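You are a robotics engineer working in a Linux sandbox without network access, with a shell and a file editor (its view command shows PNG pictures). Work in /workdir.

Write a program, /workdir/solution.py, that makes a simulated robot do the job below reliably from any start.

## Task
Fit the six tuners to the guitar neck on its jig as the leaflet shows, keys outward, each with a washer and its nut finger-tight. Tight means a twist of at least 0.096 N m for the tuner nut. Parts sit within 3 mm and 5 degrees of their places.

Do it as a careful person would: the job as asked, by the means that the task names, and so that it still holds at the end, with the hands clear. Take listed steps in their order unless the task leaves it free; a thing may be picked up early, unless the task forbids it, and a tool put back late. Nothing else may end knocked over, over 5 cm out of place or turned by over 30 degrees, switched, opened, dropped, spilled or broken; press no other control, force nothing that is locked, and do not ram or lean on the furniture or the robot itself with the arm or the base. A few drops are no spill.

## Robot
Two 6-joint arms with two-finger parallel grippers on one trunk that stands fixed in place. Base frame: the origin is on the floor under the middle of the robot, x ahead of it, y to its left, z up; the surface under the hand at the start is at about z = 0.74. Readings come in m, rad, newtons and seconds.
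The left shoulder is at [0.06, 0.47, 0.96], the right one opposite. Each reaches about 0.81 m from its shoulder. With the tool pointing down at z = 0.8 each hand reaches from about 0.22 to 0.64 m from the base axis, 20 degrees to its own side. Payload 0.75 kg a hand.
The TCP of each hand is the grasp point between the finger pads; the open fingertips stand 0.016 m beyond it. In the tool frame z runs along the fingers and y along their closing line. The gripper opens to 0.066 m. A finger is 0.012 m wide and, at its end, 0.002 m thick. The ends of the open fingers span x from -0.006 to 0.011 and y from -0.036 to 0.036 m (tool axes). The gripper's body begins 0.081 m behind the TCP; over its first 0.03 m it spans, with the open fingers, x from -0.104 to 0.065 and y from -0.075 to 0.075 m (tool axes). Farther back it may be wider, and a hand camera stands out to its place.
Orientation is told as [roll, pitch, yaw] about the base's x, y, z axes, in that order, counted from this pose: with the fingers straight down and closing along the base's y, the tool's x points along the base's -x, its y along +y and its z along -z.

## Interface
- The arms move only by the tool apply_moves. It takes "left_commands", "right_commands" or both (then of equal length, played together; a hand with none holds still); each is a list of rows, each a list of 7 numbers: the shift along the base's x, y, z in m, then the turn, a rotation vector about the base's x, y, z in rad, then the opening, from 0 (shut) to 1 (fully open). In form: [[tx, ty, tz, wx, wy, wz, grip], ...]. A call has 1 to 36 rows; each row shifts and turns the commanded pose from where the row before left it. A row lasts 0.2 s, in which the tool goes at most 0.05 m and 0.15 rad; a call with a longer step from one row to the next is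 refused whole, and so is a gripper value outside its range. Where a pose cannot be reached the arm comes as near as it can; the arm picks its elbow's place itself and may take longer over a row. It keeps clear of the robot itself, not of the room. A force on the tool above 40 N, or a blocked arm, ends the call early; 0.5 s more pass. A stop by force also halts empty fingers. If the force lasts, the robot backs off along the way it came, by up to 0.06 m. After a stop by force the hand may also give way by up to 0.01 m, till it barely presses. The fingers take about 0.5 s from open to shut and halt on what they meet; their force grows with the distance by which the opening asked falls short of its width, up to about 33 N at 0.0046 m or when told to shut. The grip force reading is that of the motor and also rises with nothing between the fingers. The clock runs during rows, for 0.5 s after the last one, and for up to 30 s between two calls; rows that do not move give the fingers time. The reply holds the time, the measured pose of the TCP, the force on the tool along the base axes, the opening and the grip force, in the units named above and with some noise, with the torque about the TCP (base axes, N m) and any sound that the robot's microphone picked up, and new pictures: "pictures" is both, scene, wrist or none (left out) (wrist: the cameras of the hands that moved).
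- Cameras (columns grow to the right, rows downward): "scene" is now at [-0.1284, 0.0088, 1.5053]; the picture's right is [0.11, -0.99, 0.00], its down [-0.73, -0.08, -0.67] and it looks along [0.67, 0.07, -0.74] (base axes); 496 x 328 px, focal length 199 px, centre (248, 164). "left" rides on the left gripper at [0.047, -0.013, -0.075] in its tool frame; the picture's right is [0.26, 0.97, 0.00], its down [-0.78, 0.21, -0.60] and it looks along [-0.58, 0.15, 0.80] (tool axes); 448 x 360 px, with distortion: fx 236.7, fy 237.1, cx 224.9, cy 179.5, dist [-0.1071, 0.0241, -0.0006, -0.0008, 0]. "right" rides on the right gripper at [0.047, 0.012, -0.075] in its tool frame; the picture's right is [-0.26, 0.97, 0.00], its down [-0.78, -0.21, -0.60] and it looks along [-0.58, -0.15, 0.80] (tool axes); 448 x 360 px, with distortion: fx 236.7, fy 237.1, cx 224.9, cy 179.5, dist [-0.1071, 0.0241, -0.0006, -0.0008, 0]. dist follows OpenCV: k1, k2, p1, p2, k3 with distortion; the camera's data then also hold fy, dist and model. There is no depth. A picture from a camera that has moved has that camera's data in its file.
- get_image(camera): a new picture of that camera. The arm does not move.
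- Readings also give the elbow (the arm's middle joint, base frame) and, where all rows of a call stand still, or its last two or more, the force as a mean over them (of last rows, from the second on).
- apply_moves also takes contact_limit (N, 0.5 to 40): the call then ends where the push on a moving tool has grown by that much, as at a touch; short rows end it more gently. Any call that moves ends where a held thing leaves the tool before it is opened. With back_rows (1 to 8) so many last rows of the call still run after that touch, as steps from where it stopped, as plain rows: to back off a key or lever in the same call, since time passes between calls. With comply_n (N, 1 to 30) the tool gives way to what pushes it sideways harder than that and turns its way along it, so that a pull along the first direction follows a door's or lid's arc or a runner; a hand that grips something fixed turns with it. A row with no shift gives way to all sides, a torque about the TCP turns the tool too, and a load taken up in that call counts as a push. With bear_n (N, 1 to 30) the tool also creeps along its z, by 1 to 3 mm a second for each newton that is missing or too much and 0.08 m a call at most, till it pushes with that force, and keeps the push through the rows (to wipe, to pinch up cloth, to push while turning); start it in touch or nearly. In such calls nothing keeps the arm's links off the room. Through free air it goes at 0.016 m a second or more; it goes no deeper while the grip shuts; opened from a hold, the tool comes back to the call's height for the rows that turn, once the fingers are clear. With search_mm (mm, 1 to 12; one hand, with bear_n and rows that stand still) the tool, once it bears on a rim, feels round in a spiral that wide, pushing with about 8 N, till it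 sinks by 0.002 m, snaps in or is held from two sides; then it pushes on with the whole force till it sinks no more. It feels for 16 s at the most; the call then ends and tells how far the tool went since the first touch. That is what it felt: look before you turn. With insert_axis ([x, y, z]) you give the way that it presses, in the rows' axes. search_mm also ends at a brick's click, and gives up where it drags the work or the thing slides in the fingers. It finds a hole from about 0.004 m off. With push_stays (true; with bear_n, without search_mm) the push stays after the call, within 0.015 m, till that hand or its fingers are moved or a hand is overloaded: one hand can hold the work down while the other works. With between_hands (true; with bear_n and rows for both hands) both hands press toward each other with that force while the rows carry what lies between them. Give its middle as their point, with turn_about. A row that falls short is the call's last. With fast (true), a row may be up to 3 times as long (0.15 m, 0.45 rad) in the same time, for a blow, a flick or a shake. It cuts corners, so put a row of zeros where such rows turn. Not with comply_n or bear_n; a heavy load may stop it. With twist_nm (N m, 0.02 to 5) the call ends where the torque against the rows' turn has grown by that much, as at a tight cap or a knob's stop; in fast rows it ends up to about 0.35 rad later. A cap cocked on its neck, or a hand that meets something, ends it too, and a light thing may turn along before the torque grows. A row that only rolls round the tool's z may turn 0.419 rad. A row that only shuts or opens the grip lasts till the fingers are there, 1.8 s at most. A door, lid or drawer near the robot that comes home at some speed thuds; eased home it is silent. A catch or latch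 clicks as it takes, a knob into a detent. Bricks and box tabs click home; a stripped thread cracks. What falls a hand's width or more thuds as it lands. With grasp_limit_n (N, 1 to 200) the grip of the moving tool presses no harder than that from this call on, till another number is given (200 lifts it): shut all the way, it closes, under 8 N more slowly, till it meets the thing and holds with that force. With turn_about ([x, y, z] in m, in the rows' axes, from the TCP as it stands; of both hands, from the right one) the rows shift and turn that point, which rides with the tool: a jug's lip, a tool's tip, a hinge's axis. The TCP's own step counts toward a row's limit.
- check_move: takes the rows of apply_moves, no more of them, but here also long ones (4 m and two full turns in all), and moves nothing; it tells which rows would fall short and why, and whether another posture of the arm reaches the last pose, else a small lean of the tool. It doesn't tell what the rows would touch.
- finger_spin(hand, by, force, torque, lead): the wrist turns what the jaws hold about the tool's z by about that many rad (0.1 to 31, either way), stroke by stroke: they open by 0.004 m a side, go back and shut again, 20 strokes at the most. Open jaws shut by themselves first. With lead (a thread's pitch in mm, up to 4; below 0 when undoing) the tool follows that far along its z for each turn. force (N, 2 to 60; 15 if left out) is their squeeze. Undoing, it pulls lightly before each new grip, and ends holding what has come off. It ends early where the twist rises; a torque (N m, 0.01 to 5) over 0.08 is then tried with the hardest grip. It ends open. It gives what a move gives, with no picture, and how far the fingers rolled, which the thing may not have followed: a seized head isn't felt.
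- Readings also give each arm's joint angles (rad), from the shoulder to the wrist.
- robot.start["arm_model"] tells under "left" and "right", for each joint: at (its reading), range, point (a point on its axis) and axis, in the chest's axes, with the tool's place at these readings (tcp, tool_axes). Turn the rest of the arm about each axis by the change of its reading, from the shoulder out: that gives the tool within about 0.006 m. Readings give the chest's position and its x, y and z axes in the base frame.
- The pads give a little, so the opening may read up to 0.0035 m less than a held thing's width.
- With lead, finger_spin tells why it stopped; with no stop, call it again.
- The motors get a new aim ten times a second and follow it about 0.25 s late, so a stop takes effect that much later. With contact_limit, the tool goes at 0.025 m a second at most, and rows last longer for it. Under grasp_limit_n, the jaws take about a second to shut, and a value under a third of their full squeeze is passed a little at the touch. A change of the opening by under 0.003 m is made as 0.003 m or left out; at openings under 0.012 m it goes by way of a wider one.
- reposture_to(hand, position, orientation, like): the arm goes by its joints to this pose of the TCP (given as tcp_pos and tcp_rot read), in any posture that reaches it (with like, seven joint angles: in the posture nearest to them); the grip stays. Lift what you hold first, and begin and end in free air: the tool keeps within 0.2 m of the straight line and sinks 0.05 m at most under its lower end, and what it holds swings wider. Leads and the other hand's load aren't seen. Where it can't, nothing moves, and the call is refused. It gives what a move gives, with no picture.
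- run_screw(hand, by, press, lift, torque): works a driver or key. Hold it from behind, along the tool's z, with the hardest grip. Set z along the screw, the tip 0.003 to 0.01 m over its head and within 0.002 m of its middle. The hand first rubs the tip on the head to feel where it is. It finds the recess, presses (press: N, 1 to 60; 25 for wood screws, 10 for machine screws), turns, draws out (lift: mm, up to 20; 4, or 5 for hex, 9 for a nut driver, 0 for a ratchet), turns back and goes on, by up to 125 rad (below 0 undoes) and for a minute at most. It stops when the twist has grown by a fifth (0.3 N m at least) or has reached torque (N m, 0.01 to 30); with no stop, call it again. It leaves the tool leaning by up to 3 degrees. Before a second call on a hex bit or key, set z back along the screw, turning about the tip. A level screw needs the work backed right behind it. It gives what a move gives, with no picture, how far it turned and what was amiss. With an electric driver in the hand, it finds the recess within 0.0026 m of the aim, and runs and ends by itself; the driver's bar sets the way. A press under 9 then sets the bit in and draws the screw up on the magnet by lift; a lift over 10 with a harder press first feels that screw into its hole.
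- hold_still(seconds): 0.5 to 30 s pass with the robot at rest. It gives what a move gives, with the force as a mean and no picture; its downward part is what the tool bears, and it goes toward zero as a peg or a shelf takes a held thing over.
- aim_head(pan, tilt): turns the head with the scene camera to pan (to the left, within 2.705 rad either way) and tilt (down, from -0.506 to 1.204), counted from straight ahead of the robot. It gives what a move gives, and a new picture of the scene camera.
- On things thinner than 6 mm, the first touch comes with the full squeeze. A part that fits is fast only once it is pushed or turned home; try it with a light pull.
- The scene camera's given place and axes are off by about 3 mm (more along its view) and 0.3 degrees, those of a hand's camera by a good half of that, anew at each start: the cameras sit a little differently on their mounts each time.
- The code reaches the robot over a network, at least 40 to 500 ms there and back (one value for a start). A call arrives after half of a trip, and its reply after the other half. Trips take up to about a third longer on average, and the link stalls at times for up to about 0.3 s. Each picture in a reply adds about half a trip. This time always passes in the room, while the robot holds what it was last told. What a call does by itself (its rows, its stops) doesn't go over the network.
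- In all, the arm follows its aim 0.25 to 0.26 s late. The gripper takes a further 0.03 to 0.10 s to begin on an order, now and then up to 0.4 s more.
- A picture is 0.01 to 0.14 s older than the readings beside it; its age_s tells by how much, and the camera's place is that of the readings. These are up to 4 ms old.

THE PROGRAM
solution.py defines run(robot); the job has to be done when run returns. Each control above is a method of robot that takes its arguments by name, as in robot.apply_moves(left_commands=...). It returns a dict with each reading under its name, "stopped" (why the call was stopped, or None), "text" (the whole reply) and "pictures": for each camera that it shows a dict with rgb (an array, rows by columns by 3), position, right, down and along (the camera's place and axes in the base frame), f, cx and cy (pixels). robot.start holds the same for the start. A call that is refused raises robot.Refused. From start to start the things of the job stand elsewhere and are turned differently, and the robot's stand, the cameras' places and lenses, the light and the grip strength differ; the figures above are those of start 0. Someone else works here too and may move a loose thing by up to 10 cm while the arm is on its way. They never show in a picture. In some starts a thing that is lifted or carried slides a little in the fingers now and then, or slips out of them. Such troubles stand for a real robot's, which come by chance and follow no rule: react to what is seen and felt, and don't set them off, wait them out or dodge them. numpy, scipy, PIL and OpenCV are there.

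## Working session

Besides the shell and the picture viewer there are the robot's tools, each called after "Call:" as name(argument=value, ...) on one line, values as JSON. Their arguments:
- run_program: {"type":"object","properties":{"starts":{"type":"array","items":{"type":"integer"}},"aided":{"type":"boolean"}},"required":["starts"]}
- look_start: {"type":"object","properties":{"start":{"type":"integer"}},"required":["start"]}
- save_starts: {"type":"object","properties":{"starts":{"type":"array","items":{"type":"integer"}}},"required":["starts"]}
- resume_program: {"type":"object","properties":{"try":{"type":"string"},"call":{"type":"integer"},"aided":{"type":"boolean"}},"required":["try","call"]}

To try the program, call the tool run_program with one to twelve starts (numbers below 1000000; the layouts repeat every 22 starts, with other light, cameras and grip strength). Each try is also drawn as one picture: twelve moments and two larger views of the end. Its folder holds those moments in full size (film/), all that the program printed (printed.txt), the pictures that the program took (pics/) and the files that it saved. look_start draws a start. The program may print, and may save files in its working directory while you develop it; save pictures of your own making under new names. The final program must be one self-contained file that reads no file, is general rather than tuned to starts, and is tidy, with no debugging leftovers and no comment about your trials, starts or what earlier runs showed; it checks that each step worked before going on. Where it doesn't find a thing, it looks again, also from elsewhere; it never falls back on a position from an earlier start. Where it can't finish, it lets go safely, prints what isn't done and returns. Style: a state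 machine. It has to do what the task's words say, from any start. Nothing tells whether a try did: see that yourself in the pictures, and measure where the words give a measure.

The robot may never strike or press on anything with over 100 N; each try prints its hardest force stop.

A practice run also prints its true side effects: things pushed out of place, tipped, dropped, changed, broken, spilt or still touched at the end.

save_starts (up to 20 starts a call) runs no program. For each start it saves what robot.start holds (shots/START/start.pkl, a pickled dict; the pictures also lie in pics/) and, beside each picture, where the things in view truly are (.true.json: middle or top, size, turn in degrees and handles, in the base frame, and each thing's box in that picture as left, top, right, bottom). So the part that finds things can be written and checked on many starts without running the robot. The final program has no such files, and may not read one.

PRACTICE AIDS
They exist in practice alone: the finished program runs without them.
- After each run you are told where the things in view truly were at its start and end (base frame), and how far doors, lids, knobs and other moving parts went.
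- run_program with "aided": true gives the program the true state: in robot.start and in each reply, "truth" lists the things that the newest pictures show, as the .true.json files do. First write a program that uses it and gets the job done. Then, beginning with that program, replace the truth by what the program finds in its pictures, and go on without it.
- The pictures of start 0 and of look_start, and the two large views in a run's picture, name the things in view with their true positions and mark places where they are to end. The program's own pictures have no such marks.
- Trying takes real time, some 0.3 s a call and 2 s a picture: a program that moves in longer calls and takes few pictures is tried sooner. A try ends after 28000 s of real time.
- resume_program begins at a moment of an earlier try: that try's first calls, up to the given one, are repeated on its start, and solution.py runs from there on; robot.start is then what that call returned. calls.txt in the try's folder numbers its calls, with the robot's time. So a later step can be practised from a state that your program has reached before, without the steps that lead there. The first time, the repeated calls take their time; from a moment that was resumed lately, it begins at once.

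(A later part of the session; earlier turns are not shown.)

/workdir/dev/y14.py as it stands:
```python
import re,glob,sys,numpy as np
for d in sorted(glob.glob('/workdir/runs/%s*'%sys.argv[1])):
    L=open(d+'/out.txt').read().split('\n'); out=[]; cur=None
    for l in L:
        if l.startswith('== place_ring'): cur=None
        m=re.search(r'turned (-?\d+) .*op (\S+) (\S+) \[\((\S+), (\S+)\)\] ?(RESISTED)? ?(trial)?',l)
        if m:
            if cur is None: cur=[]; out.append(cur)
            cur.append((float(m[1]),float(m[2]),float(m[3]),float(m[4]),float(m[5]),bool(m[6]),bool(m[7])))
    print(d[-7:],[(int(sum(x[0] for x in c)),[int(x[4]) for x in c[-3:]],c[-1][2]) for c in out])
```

Call:
run_program(starts=[66,69,70,73,74,77,79,80,81,83,84,85], aided=true)

```text
start 66: the program ran to its end; ended at 4035 s after 2258 calls; force stops 0; side effects: none; picture: runs/059_start66/film.png
truly, at the start (base frame, m): guitar neck middle [0.379, 0.163, 0.754], turned -88.0 degrees; tuner middle [0.489, -0.468, 0.762], turned -85.0 degrees; fibre washer middle [0.582, -0.269, 0.761], turned -91.0 degrees; tuner middle [0.569, -0.462, 0.762], turned 33.0 degrees; fibre washer middle [0.616, -0.27, 0.761], turned -91.0 degrees; tuner middle [0.502, -0.208, 0.762], turned -17.0 degrees; fibre washer middle [0.65, -0.271, 0.761], turned -91.0 degrees; tuner middle [0.483, -0.285, 0.762], turned 69.0 degrees; fibre washer middle [0.581, -0.303, 0.761], turned -91.0 degrees; tuner middle [0.4, -0.276, 0.762], turned 143.0 degrees; fibre washer middle [0.615, -0.304, 0.761], turned -91.0 degrees; tuner middle [0.72, -0.256, 0.762], turned 58.0 degrees; fibre washer middle [0.649, -0.305, 0.761], turned -91.0 degrees; tuner nut middle [0.58, -0.337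, 0.763], turned -91.0 degrees; tuner nut middle [0.614, -0.338, 0.763], turned -91.0 degrees; tuner nut middle [0.648, -0.339, 0.763], turned -91.0 degrees
truly, at the end (base frame, m): guitar neck middle [0.543, 0.146, 0.778], turned -90.0 degrees; peg board middle [0.611, -0.33, 0.752], turned -91.0 degrees

start 69: the program ran to its end; ended at 3189 s after 1937 calls; force stops 0; side effects: none; picture: runs/059_start69/film.png
truly, at the start (base frame, m): guitar neck middle [0.329, 0.247, 0.754], turned -87.0 degrees; tuner middle [0.5, -0.215, 0.762], turned -131.0 degrees; fibre washer middle [0.624, -0.213, 0.761], turned -119.0 degrees; tuner middle [0.37, -0.218, 0.762], turned -21.0 degrees; fibre washer middle [0.653, -0.229, 0.761], turned -119.0 degrees; tuner middle [0.341, -0.141, 0.762], turned 159.0 degrees; fibre washer middle [0.683, -0.246, 0.761], turned -119.0 degrees; tuner middle [0.393, -0.29, 0.762], turned -32.0 degrees; fibre washer middle [0.607, -0.243, 0.761], turned -119.0 degrees; tuner middle [0.483, -0.365, 0.762], turned -168.0 degrees; fibre washer middle [0.637, -0.259, 0.761], turned -119.0 degrees; tuner middle [0.422, -0.395, 0.762], turned -156.0 degrees; fibre washer middle [0.667, -0.276, 0.761], turned -119.0 degrees; tuner nut middle [0.591, -0.272, 0.763], turned -119.0 degrees; tuner nut middle [0.62, -0.289, 0.763], turned -119.0 degrees; tuner nut middle [0.65, -0.305, 0.763], turned -119.0 degrees
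truly, at the end (base frame, m): guitar neck middle [0.494, 0.196, 0.778], turned -90.0 degrees; tuner middle [0.454, -0.072, 0.774], turned -92.0 degrees; fibre washer middle [0.468, -0.034, 0.779], turned 170.0 degrees; tuner middle [0.454, 0.004, 0.774], turned -92.0 degrees; fibre washer middle [0.518, -0.072, 0.779], turned -125.0 degrees; tuner middle [0.532, 0.004, 0.774], turned 89.0 degrees; fibre washer middle [0.518, 0.004, 0.779], turned -43.0 degrees; tuner middle [0.454, -0.034, 0.774], turned -91.0 degrees; fibre washer middle [0.468, -0.072, 0.779], turned -90.0 degrees; tuner middle [0.533, -0.072, 0.774], turned 89.0 degrees; fibre washer middle [0.519, -0.034, 0.779], turned -108.0 degrees; tuner middle [0.533, -0.035, 0.774], turned 88.0 degrees; tuner nut middle [0.468, -0.072, 0.783], turned -145.0 degrees; tuner nut middle [0.518, -0.034, 0.783], turned -91.0 degrees; tuner nut middle [0.518, 0.004, 0.783], turned -48.0 degrees; tuner nut middle [0.468, -0.034, 0.783], turned -129.0 degrees

start 70: the program ran to its end; ended at 2759 s after 1609 calls; force stops 0; side effects: none; picture: runs/059_start70/film.png
truly, at the start (base frame, m): guitar neck middle [0.251, 0.173, 0.754], turned -85.0 degrees; tuner middle [0.454, -0.382, 0.762], turned 163.0 degrees; fibre washer middle [0.549, -0.213, 0.761], turned -88.0 degrees; tuner middle [0.3, -0.424, 0.762], turned -160.0 degrees; fibre washer middle [0.583, -0.212, 0.761], turned -88.0 degrees; tuner middle [0.401, -0.323, 0.762], turned -20.0 degrees; fibre washer middle [0.616, -0.211, 0.761], turned -88.0 degrees; tuner middle [0.587, -0.394, 0.762], turned 135.0 degrees; fibre washer middle [0.549, -0.247, 0.761], turned -88.0 degrees; tuner middle [0.43, -0.228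, 0.762], turned -70.0 degrees; fibre washer middle [0.583, -0.246, 0.761], turned -88.0 degrees; tuner middle [0.263, -0.235, 0.762], turned 71.0 degrees; fibre washer middle [0.617, -0.245, 0.761], turned -88.0 degrees; tuner nut middle [0.55, -0.281, 0.763], turned -88.0 degrees; tuner nut middle [0.584, -0.28, 0.763], turned -88.0 degrees; tuner nut middle [0.618, -0.279, 0.763], turned -88.0 degrees
truly, at the end (base frame, m): guitar neck middle [0.444, 0.147, 0.778], turned -90.0 degrees; tuner middle [0.403, -0.084, 0.774], turned -91.0 degrees; tuner middle [0.403, -0.046, 0.774], turned -92.0 degrees; tuner middle [0.404, -0.122, 0.774], turned -91.0 degrees; tail block middle [0.408, 0.845, 0.76], turned 0.0 degrees; short brace middle [0.358, 0.888, 0.745], turned 0.0 degrees; peg board middle [0.581, -0.264, 0.752], turned -89.0 degrees

start 73: the program ran to its end; ended at 2911 s after 1561 calls; force stops 0; side effects: none; picture: runs/059_start73/film.png
truly, at the start (base frame, m): guitar neck middle [0.248, 0.327, 0.754], turned -87.0 degrees; tuner middle [0.549, -0.098, 0.762], turned -51.0 degrees; fibre washer middle [0.427, -0.203, 0.761], turned -97.0 degrees; tuner middle [0.401, -0.385, 0.762], turned 83.0 degrees; fibre washer middle [0.461, -0.207, 0.761], turned -97.0 degrees; tuner middle [0.337, -0.317, 0.762], turned -59.0 degrees; fibre washer middle [0.495, -0.211, 0.761], turned -97.0 degrees; tuner middle [0.335, -0.176, 0.762], turned 41.0 degrees; fibre washer middle [0.423, -0.237, 0.761], turned -97.0 degrees; tuner middle [0.64, -0.169, 0.762], turned 9.0 degrees; fibre washer middle [0.457, -0.241, 0.761], turned -97.0 degrees; tuner middle [0.282, -0.406, 0.762], turned -30.0 degrees; fibre washer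 middle [0.491, -0.245, 0.761], turned -97.0 degrees; tuner nut middle [0.419, -0.271, 0.763], turned -97.0 degrees; tuner nut middle [0.453, -0.275, 0.763], turned -97.0 degrees; tuner nut middle [0.487, -0.278, 0.763], turned -97.0 degrees
truly, at the end (base frame, m): guitar neck middle [0.393, 0.196, 0.778], turned -90.0 degrees; tuner middle [0.354, -0.034, 0.774], turned -91.0 degrees; fibre washer middle [0.418, -0.035, 0.779], turned -107.0 degrees; tuner middle [0.433, -0.034, 0.774], turned 90.0 degrees; fibre washer middle [0.368, -0.034, 0.779], turned -78.0 degrees; tuner middle [0.353, 0.004, 0.774], turned -91.0 degrees; fibre washer middle [0.368, 0.004, 0.779], turned 130.0 degrees; tuner middle [0.433, -0.072, 0.774], turned 90.0 degrees; fibre washer middle [0.419, -0.072, 0.779], turned 70.0 degrees; tuner nut middle [0.368, 0.004, 0.783], turned 91.0 degrees; tuner nut middle [0.418, -0.072, 0.783], turned 83.0 degrees; tuner nut middle [0.368, -0.034, 0.783], turned -7.0 degrees; tuner nut middle [0.418, -0.034, 0.783], turned 56.0 degrees; peg board middle [0.452, -0.261, 0.752], turned -97.0 degrees; tail block middle [0.358, 0.895, 0.76], turned 0.0 degrees; neck block middle [0.458, 0.89, 0.76], turned 0.0 degrees

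start 74: the program ran to its end; ended at 3052 s after 1628 calls; force stops 0; side effects: none; picture: runs/059_start74/film.png
truly, at the start (base frame, m): guitar neck middle [0.299, 0.324, 0.754], turned -96.0 degrees; tuner middle [0.348, -0.123, 0.762], turned 106.0 degrees; fibre washer middle [0.465, -0.078, 0.761], turned -103.0 degrees; tuner middle [0.584, -0.285, 0.762], turned 88.0 degrees; fibre washer middle [0.498, -0.086, 0.761], turned -103.0 degrees; tuner middle [0.695, -0.068, 0.762], turned 129.0 degrees; fibre washer middle [0.531, -0.093, 0.761], turned -103.0 degrees; tuner middle [0.695, -0.192, 0.762], turned -46.0 degrees; fibre washer middle [0.457, -0.111, 0.761], turned -103.0 degrees; tuner middle [0.498, -0.271, 0.762], turned 42.0 degrees; fibre washer middle [0.49, -0.119, 0.761], turned -103.0 degrees; tuner middle [0.572, -0.009, 0.762], turned 30.0 degrees; fibre washer middle [0.523, -0.127, 0.761], turned -103.0 degrees; tuner nut middle [0.449, -0.144, 0.763], turned -103.0 degrees; tuner nut middle [0.482, -0.152, 0.763], turned -103.0 degrees; tuner nut middle [0.515, -0.16, 0.763], turned -103.0 degrees
truly, at the end (base frame, m): guitar neck middle [0.443, 0.296, 0.778], turned -90.0 degrees; tuner middle [0.483, 0.104, 0.774], turned 89.0 degrees; fibre washer middle [0.468, 0.104, 0.779], turned -174.0 degrees; tuner middle [0.482, 0.066, 0.774], turned 90.0 degrees; fibre washer middle [0.418, 0.066, 0.779], turned -8.0 degrees; tuner middle [0.403, 0.028, 0.774], turned -90.0 degrees; fibre washer middle [0.468, 0.028, 0.779], turned -54.0 degrees; tuner middle [0.483, 0.028, 0.774], turned 89.0 degrees; tuner middle [0.404, 0.104, 0.774], turned -92.0 degrees; fibre washer middle [0.418, 0.104,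 0.779], turned -111.0 degrees; tuner middle [0.403, 0.066, 0.774], turned -90.0 degrees; fibre washer middle [0.468, 0.066, 0.779], turned -94.0 degrees; tuner nut middle [0.468, 0.066, 0.783], turned -48.0 degrees; tuner nut middle [0.468, 0.104, 0.783], turned -49.0 degrees; tuner nut middle [0.418, 0.104, 0.783], turned 134.0 degrees; tuner nut middle [0.468, 0.028, 0.783], turned -164.0 degrees

start 77: the program ran to its end; ended at 2995 s after 1735 calls; force stops 0; side effects: none; picture: runs/059_start77/film.png
truly, at the start (base frame, m): guitar neck middle [0.245, 0.094, 0.754], turned -98.0 degrees; tuner middle [0.335, -0.426, 0.762], turned 178.0 degrees; fibre washer middle [0.429, -0.201, 0.761], turned -90.0 degrees; tuner middle [0.551, -0.128, 0.762], turned -134.0 degrees; fibre washer middle [0.463, -0.201, 0.761], turned -90.0 degrees; tuner middle [0.363, -0.215, 0.762], turned 15.0 degrees; fibre washer middle [0.497, -0.201, 0.761], turned -90.0 degrees; tuner middle [0.673, -0.192, 0.762], turned -118.0 degrees; fibre washer middle [0.429, -0.235, 0.761], turned -90.0 degrees; tuner middle [0.565, -0.288, 0.762], turned 39.0 degrees; fibre washer middle [0.463, -0.235, 0.761], turned -90.0 degrees; tuner middle [0.322, -0.356, 0.762], turned -79.0 degrees; fibre washer middle [0.497, -0.235, 0.761], turned -90.0 degrees; tuner nut middle [0.429, -0.269, 0.763], turned -90.0 degrees; tuner nut middle [0.463, -0.269, 0.763], turned -90.0 degrees; tuner nut middle [0.497, -0.269, 0.763], turned -90.0 degrees
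truly, at the end (base frame, m): guitar neck middle [0.394, 0.196, 0.778], turned -90.0 degrees; tuner middle [0.432, 0.004, 0.774], turned 89.0 degrees; fibre washer middle [0.417, -0.034, 0.779], turned 65.0 degrees; tuner middle [0.353, -0.034, 0.774], turned -90.0 degrees; fibre washer middle [0.367, -0.072, 0.779], turned 49.0 degrees; tuner middle [0.354, 0.004, 0.774], turned -91.0 degrees; fibre washer middle [0.417, -0.073, 0.779], turned 69.0 degrees; fibre washer middle [0.418, 0.004, 0.779], turned 126.0 degrees; tuner middle [0.432, -0.034, 0.774], turned 89.0 degrees; fibre washer middle [0.367, 0.004, 0.779], turned 64.0 degrees; tuner middle [0.432, -0.072, 0.774], turned 90.0 degrees; fibre washer middle [0.367, -0.034, 0.779], turned 52.0 degrees; tuner nut middle [0.418, -0.072, 0.783], turned 2.0 degrees; tuner nut middle [0.368, -0.034, 0.783], turned 63.0 degrees; tuner nut middle [0.418, 0.004, 0.783], turned 143.0 degrees; tuner nut middle [0.368, -0.072, 0.783], turned -31.0 degrees

start 79: the program ran to its end; ended at 3186 s after 2008 calls; force stops 0; side effects: none; picture: runs/059_start79/film.png
truly, at the start (base frame, m): guitar neck middle [0.374, 0.273, 0.754], turned -89.0 degrees; tuner middle [0.448, -0.324, 0.762], turned 145.0 degrees; fibre washer middle [0.543, -0.132, 0.761], turned -106.0 degrees; tuner middle [0.356, -0.085, 0.762], turned 128.0 degrees; fibre washer middle [0.576, -0.141, 0.761], turned -106.0 degrees; tuner middle [0.381, -0.15, 0.762], turned 68.0 degrees; fibre washer middle [0.609, -0.151, 0.761], turned -106.0 degrees; tuner middle [0.45, 0.142, 0.762], turned 178.0 degrees; fibre washer middle [0.534, -0.165, 0.761], turned -106.0 degrees; tuner middle [0.627, 0.165, 0.762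], turned -152.0 degrees; fibre washer middle [0.566, -0.174, 0.761], turned -106.0 degrees; tuner middle [0.653, -0.324, 0.762], turned -23.0 degrees; fibre washer middle [0.599, -0.184, 0.761], turned -106.0 degrees; tuner nut middle [0.524, -0.197, 0.763], turned -106.0 degrees; tuner nut middle [0.557, -0.207, 0.763], turned -106.0 degrees; tuner nut middle [0.59, -0.216, 0.763], turned -106.0 degrees
truly, at the end (base frame, m): guitar neck middle [0.542, 0.247, 0.778], turned -90.0 degrees; tuner middle [0.583, 0.016, 0.774], turned 90.0 degrees; tuner middle [0.583, -0.022, 0.774], turned 89.0 degrees; fibre washer middle [0.568, 0.017, 0.779], turned -109.0 degrees; tuner middle [0.504, 0.016, 0.774], turned -91.0 degrees; fibre washer middle [0.567, 0.054, 0.779], turned 147.0 degrees; tuner middle [0.582, 0.054, 0.774], turned 90.0 degrees; fibre washer middle [0.568, -0.022, 0.779], turned -135.0 degrees; tuner middle [0.504, 0.054, 0.774], turned -92.0 degrees; fibre washer middle [0.518, 0.016, 0.779], turned -99.0 degrees; tuner middle [0.504, -0.022, 0.774], turned -90.0 degrees; fibre washer middle [0.518, 0.054, 0.779], turned 172.0 degrees; tuner nut middle [0.568, -0.022, 0.783], turned -58.0 degrees; tuner nut middle [0.518, 0.016, 0.783], turned -70.0 degrees; tuner nut middle [0.518, 0.054, 0.783], turned -56.0 degrees

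start 80: the program ran to its end; ended at 3063 s after 1768 calls; force stops 0; side effects: none; picture: runs/059_start80/film.png
truly, at the start (base frame, m): guitar neck middle [0.283, 0.403, 0.754], turned -94.0 degrees; tuner middle [0.618, -0.116, 0.762], turned 76.0 degrees; fibre washer middle [0.45, -0.096, 0.761], turned -93.0 degrees; tuner middle [0.61, -0.273, 0.762], turned 65.0 degrees; fibre washer middle [0.484, -0.098, 0.761], turned -93.0 degrees; tuner middle [0.506, -0.303, 0.762], turned 26.0 degrees; fibre washer middle [0.518, -0.1, 0.761], turned -93.0 degrees; tuner middle [0.285, -0.091, 0.762], turned -30.0 degrees; fibre washer middle [0.449, -0.13, 0.761], turned -93.0 degrees; tuner middle [0.266, -0.17, 0.762], turned -45.0 degrees; fibre washer middle [0.483, -0.132, 0.761], turned -93.0 degrees; tuner middle [0.298, 0.04, 0.762], turned 128.0 degrees; fibre washer middle [0.516, -0.134, 0.761], turned -93.0 degrees; tuner nut middle [0.447, -0.164, 0.763], turned -93.0 degrees; tuner nut middle [0.481, -0.166, 0.763], turned -93.0 degrees; tuner nut middle [0.515, -0.167, 0.763], turned -93.0 degrees
truly, at the end (base frame, m): guitar neck middle [0.442, 0.297, 0.778], turned -90.0 degrees; tuner middle [0.483, 0.066, 0.774], turned 89.0 degrees; fibre washer middle [0.468, 0.104, 0.779], turned -145.0 degrees; tuner middle [0.483, 0.028, 0.774], turned 89.0 degrees; fibre washer middle [0.468, 0.028, 0.779], turned -51.0 degrees; fibre washer middle [0.418, 0.066, 0.779], turned -98.0 degrees; tuner middle [0.404, 0.104, 0.774], turned -92.0 degrees; fibre washer middle [0.419, 0.104, 0.779], turned -100.0 degrees; tuner middle [0.482, 0.104, 0.774], turned 90.0 degrees; fibre washer middle [0.468, 0.066, 0.779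], turned -122.0 degrees; tuner nut middle [0.468, 0.066, 0.783], turned -45.0 degrees; tuner nut middle [0.468, 0.104, 0.783], turned -66.0 degrees; tuner nut middle [0.418, 0.104, 0.783], turned -34.0 degrees; tuner nut middle [0.468, 0.028, 0.783], turned -148.0 degrees; tuner nut middle [0.418, 0.066, 0.783], turned -94.0 degrees; tuner leaflet middle [0.64, 0.265, 0.873], turned -83.0 degrees

start 81: the program ran to its end; ended at 3960 s after 2060 calls; force stops 0; side effects: none; picture: runs/059_start81/film.png
truly, at the start (base frame, m): guitar neck middle [0.36, 0.385, 0.754], turned -99.0 degrees; tuner middle [0.425, -0.136, 0.762], turned -111.0 degrees; tuner middle [0.427, -0.206, 0.762], turned -158.0 degrees; tuner middle [0.279, -0.049, 0.762], turned 142.0 degrees; tuner middle [0.574, -0.027, 0.762], turned -25.0 degrees; fibre washer middle [0.529, -0.135, 0.761], turned -90.0 degrees; tuner middle [0.347, -0.166, 0.762], turned 58.0 degrees; tuner middle [0.682, -0.239, 0.762], turned 74.0 degrees
truly, at the end (base frame, m): guitar neck middle [0.492, 0.297, 0.778], turned -90.0 degrees; tuner middle [0.454, 0.028, 0.774], turned -90.0 degrees; fibre washer middle [0.518, 0.104, 0.779], turned -130.0 degrees; tuner middle [0.533, 0.066, 0.774], turned 90.0 degrees; fibre washer middle [0.518, 0.028, 0.779], turned -54.0 degrees; tuner middle [0.533, 0.104, 0.774], turned 90.0 degrees; fibre washer middle [0.468, 0.104, 0.779], turned -52.0 degrees; tuner middle [0.453, 0.104, 0.774], turned -91.0 degrees; fibre washer middle [0.468, 0.065, 0.779], turned 71.0 degrees; tuner middle [0.454, 0.066, 0.774], turned -92.0 degrees; fibre washer middle [0.518, 0.066, 0.779], turned -112.0 degrees; tuner middle [0.533, 0.028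, 0.774], turned 89.0 degrees; fibre washer middle [0.468, 0.028, 0.779], turned -91.0 degrees; tuner nut middle [0.468, 0.028, 0.783], turned -144.0 degrees; tuner nut middle [0.468, 0.104, 0.783], turned -69.0 degrees; tuner nut middle [0.518, 0.028, 0.783], turned -82.0 degrees

start 83: the program ran to its end; ended at 2663 s after 1534 calls; force stops 0; side effects: none; picture: runs/059_start83/film.png
truly, at the start (base frame, m): guitar neck middle [0.255, 0.304, 0.754], turned -92.0 degrees; tuner middle [0.229, -0.09, 0.762], turned -24.0 degrees; fibre washer middle [0.492, -0.133, 0.761], turned -107.0 degrees; tuner middle [0.319, -0.246, 0.762], turned -74.0 degrees; fibre washer middle [0.524, -0.143, 0.761], turned -107.0 degrees; tuner middle [0.282, -0.391, 0.762], turned -139.0 degrees; fibre washer middle [0.557, -0.152, 0.761], turned -107.0 degrees; tuner middle [0.325, -0.31, 0.762], turned 79.0 degrees; fibre washer middle [0.482, -0.165, 0.761], turned -107.0 degrees; tuner middle [0.55, -0.017, 0.762], turned -45.0 degrees; fibre washer middle [0.514, -0.175, 0.761], turned -107.0 degrees; tuner middle [0.311, -0.136, 0.762], turned 121.0 degrees; fibre washer middle [0.547, -0.185, 0.761], turned -107.0 degrees; tuner nut middle [0.472, -0.198, 0.763], turned -107.0 degrees; tuner nut middle [0.504, -0.208, 0.763], turned -107.0 degrees; tuner nut middle [0.537, -0.218, 0.763], turned -107.0 degrees
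truly, at the end (base frame, m): guitar neck middle [0.393, 0.246, 0.778], turned -90.0 degrees; tuner middle [0.354, 0.054, 0.774], turned -92.0 degrees; fibre washer middle [0.368, 0.016, 0.779], turned -94.0 degrees; tuner middle [0.432, 0.054, 0.774], turned 88.0 degrees; fibre washer middle [0.368, 0.054, 0.779], turned -63.0 degrees; tuner middle [0.433, 0.016, 0.774], turned 89.0 degrees; fibre washer middle [0.418, 0.054, 0.779], turned -59.0 degrees; tuner middle [0.433, -0.022, 0.774], turned 89.0 degrees; fibre washer middle [0.418, 0.016, 0.779], turned -105.0 degrees; fibre washer middle [0.418, -0.022, 0.779], turned -170.0 degrees; tuner nut middle [0.368, 0.016, 0.783], turned -116.0 degrees; tuner nut middle [0.418, 0.054, 0.783], turned 80.0 degrees; tuner nut middle [0.368, 0.054, 0.783], turned 85.0 degrees; tuner nut middle [0.418, 0.016, 0.783], turned 83.0 degrees; peg board middle [0.505, -0.195, 0.752], turned -105.0 degrees

start 84: the program ran to its end; ended at 2819 s after 1462 calls; force stops 0; side effects: none; picture: runs/059_start84/film.png
truly, at the start (base frame, m): guitar neck middle [0.266, 0.121, 0.754], turned -93.0 degrees; tuner middle [0.667, -0.165, 0.762], turned -77.0 degrees; fibre washer middle [0.43, -0.188, 0.761], turned -90.0 degrees; fibre washer middle [0.464, -0.188, 0.761], turned -90.0 degrees; tuner middle [0.212, -0.3, 0.762], turned -76.0 degrees; fibre washer middle [0.498, -0.189, 0.761], turned -90.0 degrees; tuner middle [0.277, -0.389, 0.762], turned -75.0 degrees; fibre washer middle [0.43, -0.222, 0.761], turned -90.0 degrees; tuner middle [0.292, -0.321, 0.762], turned -63.0 degrees; fibre washer middle [0.464, -0.222, 0.761], turned -90.0 degrees; tuner middle [0.32, -0.245, 0.762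], turned -123.0 degrees; fibre washer middle [0.498, -0.223, 0.761], turned -90.0 degrees; tuner nut middle [0.43, -0.256, 0.763], turned -90.0 degrees; tuner nut middle [0.464, -0.256, 0.763], turned -90.0 degrees; tuner nut middle [0.498, -0.257, 0.763], turned -90.0 degrees; tuner nut middle [0.429, -0.29, 0.763], turned -90.0 degrees
truly, at the end (base frame, m): guitar neck middle [0.393, 0.196, 0.778], turned -90.0 degrees; fibre washer middle [0.418, 0.004, 0.779], turned 57.0 degrees; fibre washer middle [0.368, -0.035, 0.779], turned 28.0 degrees; tuner middle [0.353, -0.034, 0.774], turned -92.0 degrees; tuner middle [0.432, -0.034, 0.774], turned 89.0 degrees; fibre washer middle [0.418, -0.034, 0.779], turned 40.0 degrees; tuner middle [0.353, 0.004, 0.774], turned -92.0 degrees; fibre washer middle [0.368, 0.004, 0.779], turned 42.0 degrees; tuner middle [0.432, 0.003, 0.774], turned 88.0 degrees; tuner nut middle [0.418, -0.034, 0.783], turned 91.0 degrees; tuner nut middle [0.368, 0.004, 0.783], turned 51.0 degrees; peg board middle [0.462, -0.24, 0.752], turned -90.0 degrees; tail block middle [0.358, 0.895, 0.76], turned 0.0 degrees; neck block middle [0.458, 0.89, 0.76], turned 0.0 degrees

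start 85: the program ran to its end; ended at 585 s after 370 calls; force stops 0; side effects: none; picture: runs/059_start85/film.png
truly, at the start (base frame, m): guitar neck middle [0.294, 0.297, 0.754], turned -89.0 degrees; tuner middle [0.331, -0.305, 0.762], turned -91.0 degrees; fibre washer middle [0.476, -0.144, 0.761], turned -98.0 degrees; tuner middle [0.34, -0.099, 0.762], turned -164.0 degrees; fibre washer middle [0.51, -0.149, 0.761], turned -98.0 degrees; tuner middle [0.248, -0.061, 0.762], turned -32.0 degrees; fibre washer middle [0.544, -0.153, 0.761], turned -98.0 degrees; tuner middle [0.403, -0.162, 0.762], turned -178.0 degrees; fibre washer middle [0.472, -0.178, 0.761], turned -98.0 degrees; tuner middle [0.676, -0.074, 0.762], turned -87.0 degrees; fibre washer middle [0.506, -0.182, 0.761], turned -98.0 degrees; tuner middle [0.3, -0.214, 0.762], turned -119.0 degrees; fibre washer middle [0.539, -0.187, 0.761], turned -98.0 degrees; tuner nut middle [0.467, -0.212, 0.763], turned -98.0 degrees; tuner nut middle [0.501, -0.216, 0.763], turned -98.0 degrees; tuner nut middle [0.535, -0.221, 0.763], turned -98.0 degrees
truly, at the end (base frame, m): guitar neck middle [0.294, 0.297, 0.754], turned -89.0 degrees; tuner middle [0.404, 0.016, 0.774], turned -90.0 degrees; fibre washer middle [0.476, -0.144, 0.761], turned -98.0 degrees; tuner middle [0.482, -0.022, 0.774], turned 90.0 degrees; fibre washer middle [0.51, -0.149, 0.761], turned -98.0 degrees; tuner middle [0.482, 0.054, 0.774], turned 90.0 degrees; fibre washer middle [0.544, -0.153, 0.761], turned -98.0 degrees; tuner middle [0.403, 0.054, 0.774], turned -90.0 degrees; tuner middle [0.676, -0.074, 0.762], turned -87.0 degrees; tuner middle [0.482, 0.016, 0.774], turned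 90.0 degrees; peg board middle [0.503, -0.199, 0.752], turned -98.0 degrees
```

```bash
cd /workdir/dev && N=4 python3 rep.py 59 2>&1 | cut -c1-220 | head -90; python3 y14.py 059 2>&1 | cut -c1-200 | tail -20
```

```text
#### 059_start66 last: finish [2257] | pickT 10 seat 9 down 4 neck 1 1 ring 12 chkW 6 plans 6 chkN 22 strokes 191
   turn_nut [1631] |  [1632] apply_moves stopped: stopped in row 4 (right hand): the held thing left the tool; the commanded pose is now the measured 
   turn_nut [2243] |  [2244] apply_moves stopped: stopped in row 4 (right hand): the held thing left the tool; the commanded pose is now the measured 
#### 059_start69 last: finish [1936] | pickT 8 seat 6 down 0 neck 1 1 ring 12 chkW 6 plans 6 chkN 24 strokes 154
   pick_tuner [207] | tuner not at its place
#### 059_start70 last: finish [1608] | pickT 13 seat 13 down 7 neck 1 1 ring 12 chkW 6 plans 6 chkN 18 strokes 71
#### 059_start73 last: finish [1560] | pickT 9 seat 9 down 3 neck 1 1 ring 12 chkW 6 plans 6 chkN 18 strokes 71
   place_ring [483] |  [497] apply_moves stopped: stopped in row 1 (right hand): the held thing left the tool; the commanded pose is now the measured 
   place_ring [483] | !! TROUBLE Lost a part slipped out of the fingers 497
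#### 059_start74 last: finish [1627] | pickT 11 seat 8 down 5 neck 1 1 ring 12 chkW 6 plans 6 chkN 24 strokes 74
   turn_nut [1485] |  [1486] apply_moves stopped: stopped in row 6 (left hand): the held thing left the tool; the commanded pose is now the measured o
#### 059_start77 last: finish [1734] | pickT 8 seat 8 down 2 neck 2 4 ring 12 chkW 6 plans 6 chkN 19 strokes 72
   fetch_tuner [440] |  [448] apply_moves stopped: stopped in row 1 (right hand): the arm was blocked (hand on something outside); the commanded pose 
   fetch_tuner [440] | !! TROUBLE Trouble the hand met something 448
#### 059_start79 last: finish [2007] | pickT 8 seat 7 down 1 neck 1 1 ring 12 chkW 6 plans 17 chkN 14 strokes 159
   pick_tuner [184] | tuner not at its place
   turn_nut [1011] |  [1012] apply_moves stopped: stopped in row 3 (right hand): the held thing left the tool; the commanded pose is now the measured 
   turn_nut [1025] |  [1026] apply_moves stopped: stopped in row 4 (right hand): the held thing left the tool; the commanded pose is now the measured 
   turn_nut [1038] |  [1039] apply_moves stopped: stopped in row 4 (right hand): the held thing left the tool; the commanded pose is now the measured  ...+16
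#### 059_start80 last: finish [1767] | pickT 7 seat 7 down 1 neck 1 1 ring 12 chkW 6 plans 6 chkN 18 strokes 89
#### 059_start81 last: finish [2059] | pickT 17 seat 17 down 11 neck 1 1 ring 10 chkW 6 plans 4 chkN 11 strokes 77
   turn_nut [1738] |  [1740] apply_moves stopped: stopped in row 4 (left hand): the held thing left the tool; the commanded pose is now the measured o
#### 059_start83 last: finish [1533] | pickT 8 seat 7 down 2 neck 1 3 ring 12 chkW 6 plans 6 chkN 22 strokes 74
#### 059_start84 last: finish [1461] | pickT 9 seat 8 down 3 neck 1 1 ring 12 chkW 6 plans 6 chkN 19 strokes 71
#### 059_start85 last: finish [369] | pickT 8 seat 8 down 3 neck 0 0 ring 0 chkW 0 plans 0 chkN 0 strokes 0
   choose_tuner [367] | !! TROUBLE Trouble no tuner can be reached 367
   choose_tuner [369] | !! TROUBLE Trouble no tuner can be reached 369
   choose_tuner [369] | !! TROUBLE Trouble no tuner can be reached 369
   choose_tuner [369] | !! TROUBLE Trouble no tuner can be reached 369 ...+9
start66 [(2780, [151, 75, 74], 0.33), (2778, [-174, 92, 89], 0.27), (2258, [-60, -62, -66], 0.25), (2233, [-86, -86, -87], 0.31), (2204, [-88, -114, -115], 0.27), (2247, [-54, -56, -57], 0.29)]
start69 [(2233, [-20, -145, -146], 0.3), (2205, [-50, -129, -130], -0.01), (14, [-140], 0.27), (2208, [35, -85, -155], 0.32), (2251, [-79, -91, -91], 0.05), (2278, [-44, -44, -48], 0.34)]
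start70 [(2192, [-164, -179, 176], 0.3), (2207, [-174, 162, 157], 0.34), (2237, [-125, 161, 161], 0.35), (2218, [-9, 50, -89], 0.35), (2221, [45, -100, -100], -0.04), (2212, [10, -73, -74], 0.26)]
start73 [(2221, [66, -8, -9], -0.02), (2243, [-179, 84, 82], 0.25), (2232, [-179, 92, 91], 0.23), (2221, [-39, -159, 142], 0.18)]
start74 [(2234, [0, -119, -119], -0.07), (2200, [-144, -157, -166], 0.25), (2193, [-100, -155, -156], -0.03), (2203, [65, -47, -48], 0.01), (2239, [135, 134, 134], 0.26), (2222, [20, -48, -49], 0.22)]
start77 [(2224, [-13, -30, -32], 0.24), (2225, [126, 63, 62], 0.2), (2234, [60, 6, 1], 0.29), (2212, [-144, 143, 142], -0.08), (2227, [106, 15, 14], 0.34)]
start79 [(2315, [161, 161, 161], -0.02), (2223, [-49, -70, -71], 0.28), (2227, [-24, -58, -59], -0.08)]
start80 [(2203, [-59, -145, -146], 0.27), (2216, [-49, -109, -146], 0.22), (2211, [-44, -93, -95], 0.3), (2214, [61, -44, -45], 0.3), (2220, [31, -33, -34], -0.06), (2213, [21, -65, -66], 0.23)]
start81 [(2220, [-79, -145, -145], 0.3), (2208, [66, -41, -41], 0.24), (2212, [11, -49, -82], 0.02), (2230, [-99, 21, -69], 0.19)]
start83 [(2234, [-19, -141, -142], 0.02), (2228, [-54, -117, -117], 0.31), (2183, [121, 105, 104], -0.04)]
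start84 [(2215, [-179, 103, 102], 0.17), (2202, [-159, 174, 170], 0.28), (2219, [-134, 91, 90], 0.23), (2208, [121, -179, 50], 0.24), (2198, [131, 110, 108], 0.16), (2224, [-105, 135, 67], 0.22)]
start85 []
```

```bash
cd /workdir && ls runs | tail -15; tail -40 runs/059_start85/out.txt | cut -c1-220; wc -l dev/src/*
```

```text
058_start61
058_start62
058_start63
059_start66
059_start69
059_start70
059_start73
059_start74
059_start77
059_start79
059_start80
059_start81
059_start83
059_start84
059_start85
== recover [369]
== next_step [369]
== choose_tuner [369]
!! TROUBLE Trouble no tuner can be reached 369
== recover [369]
== next_step [369]
== choose_tuner [369]
!! TROUBLE Trouble no tuner can be reached 369
== recover [369]
== next_step [369]
== choose_tuner [369]
!! TROUBLE Trouble no tuner can be reached 369
== recover [369]
== next_step [369]
== choose_tuner [369]
!! TROUBLE Trouble no tuner can be reached 369
== recover [369]
== next_step [369]
== choose_tuner [369]
!! TROUBLE Trouble no tuner can be reached 369
== recover [369]
== next_step [369]
== choose_tuner [369]
!! TROUBLE Trouble no tuner can be reached 369
== recover [369]
== next_step [369]
== choose_tuner [369]
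!! TROUBLE Trouble no tuner can be reached 369
== recover [369]
== next_step [369]
== choose_tuner [369]
!! TROUBLE Trouble no tuner can be reached 369
== recover [369]
== next_step [369]
== choose_tuner [369]
!! TROUBLE Trouble no tuner can be reached 369
== recover [369]
== give_up [369]
Not finished: no tuner can be reached, and recover was tried too often. Still to be done: 1 tuners into their pockets, the neck onto them, 6 washers, 6 nuts.
== finish [369]
   166 dev/src/00_base.py
    53 dev/src/05_gripper.py
   269 dev/src/10_hand.py
   188 dev/src/20_view.py
   102 dev/src/30_fingers_plate.py
   188 dev/src/40_tuner.py
    43 dev/src/45_neck.py
   157 dev/src/50_board.py
    57 dev/src/60_room.py
   243 dev/src/70_job.py
   295 dev/src/71_tuners.py
   127 dev/src/72_neck.py
   221 dev/src/74_rings.py
   123 dev/src/76_nuts.py
    33 dev/src/80_recover.py
     6 dev/src/90_run.py
  2271 total
```

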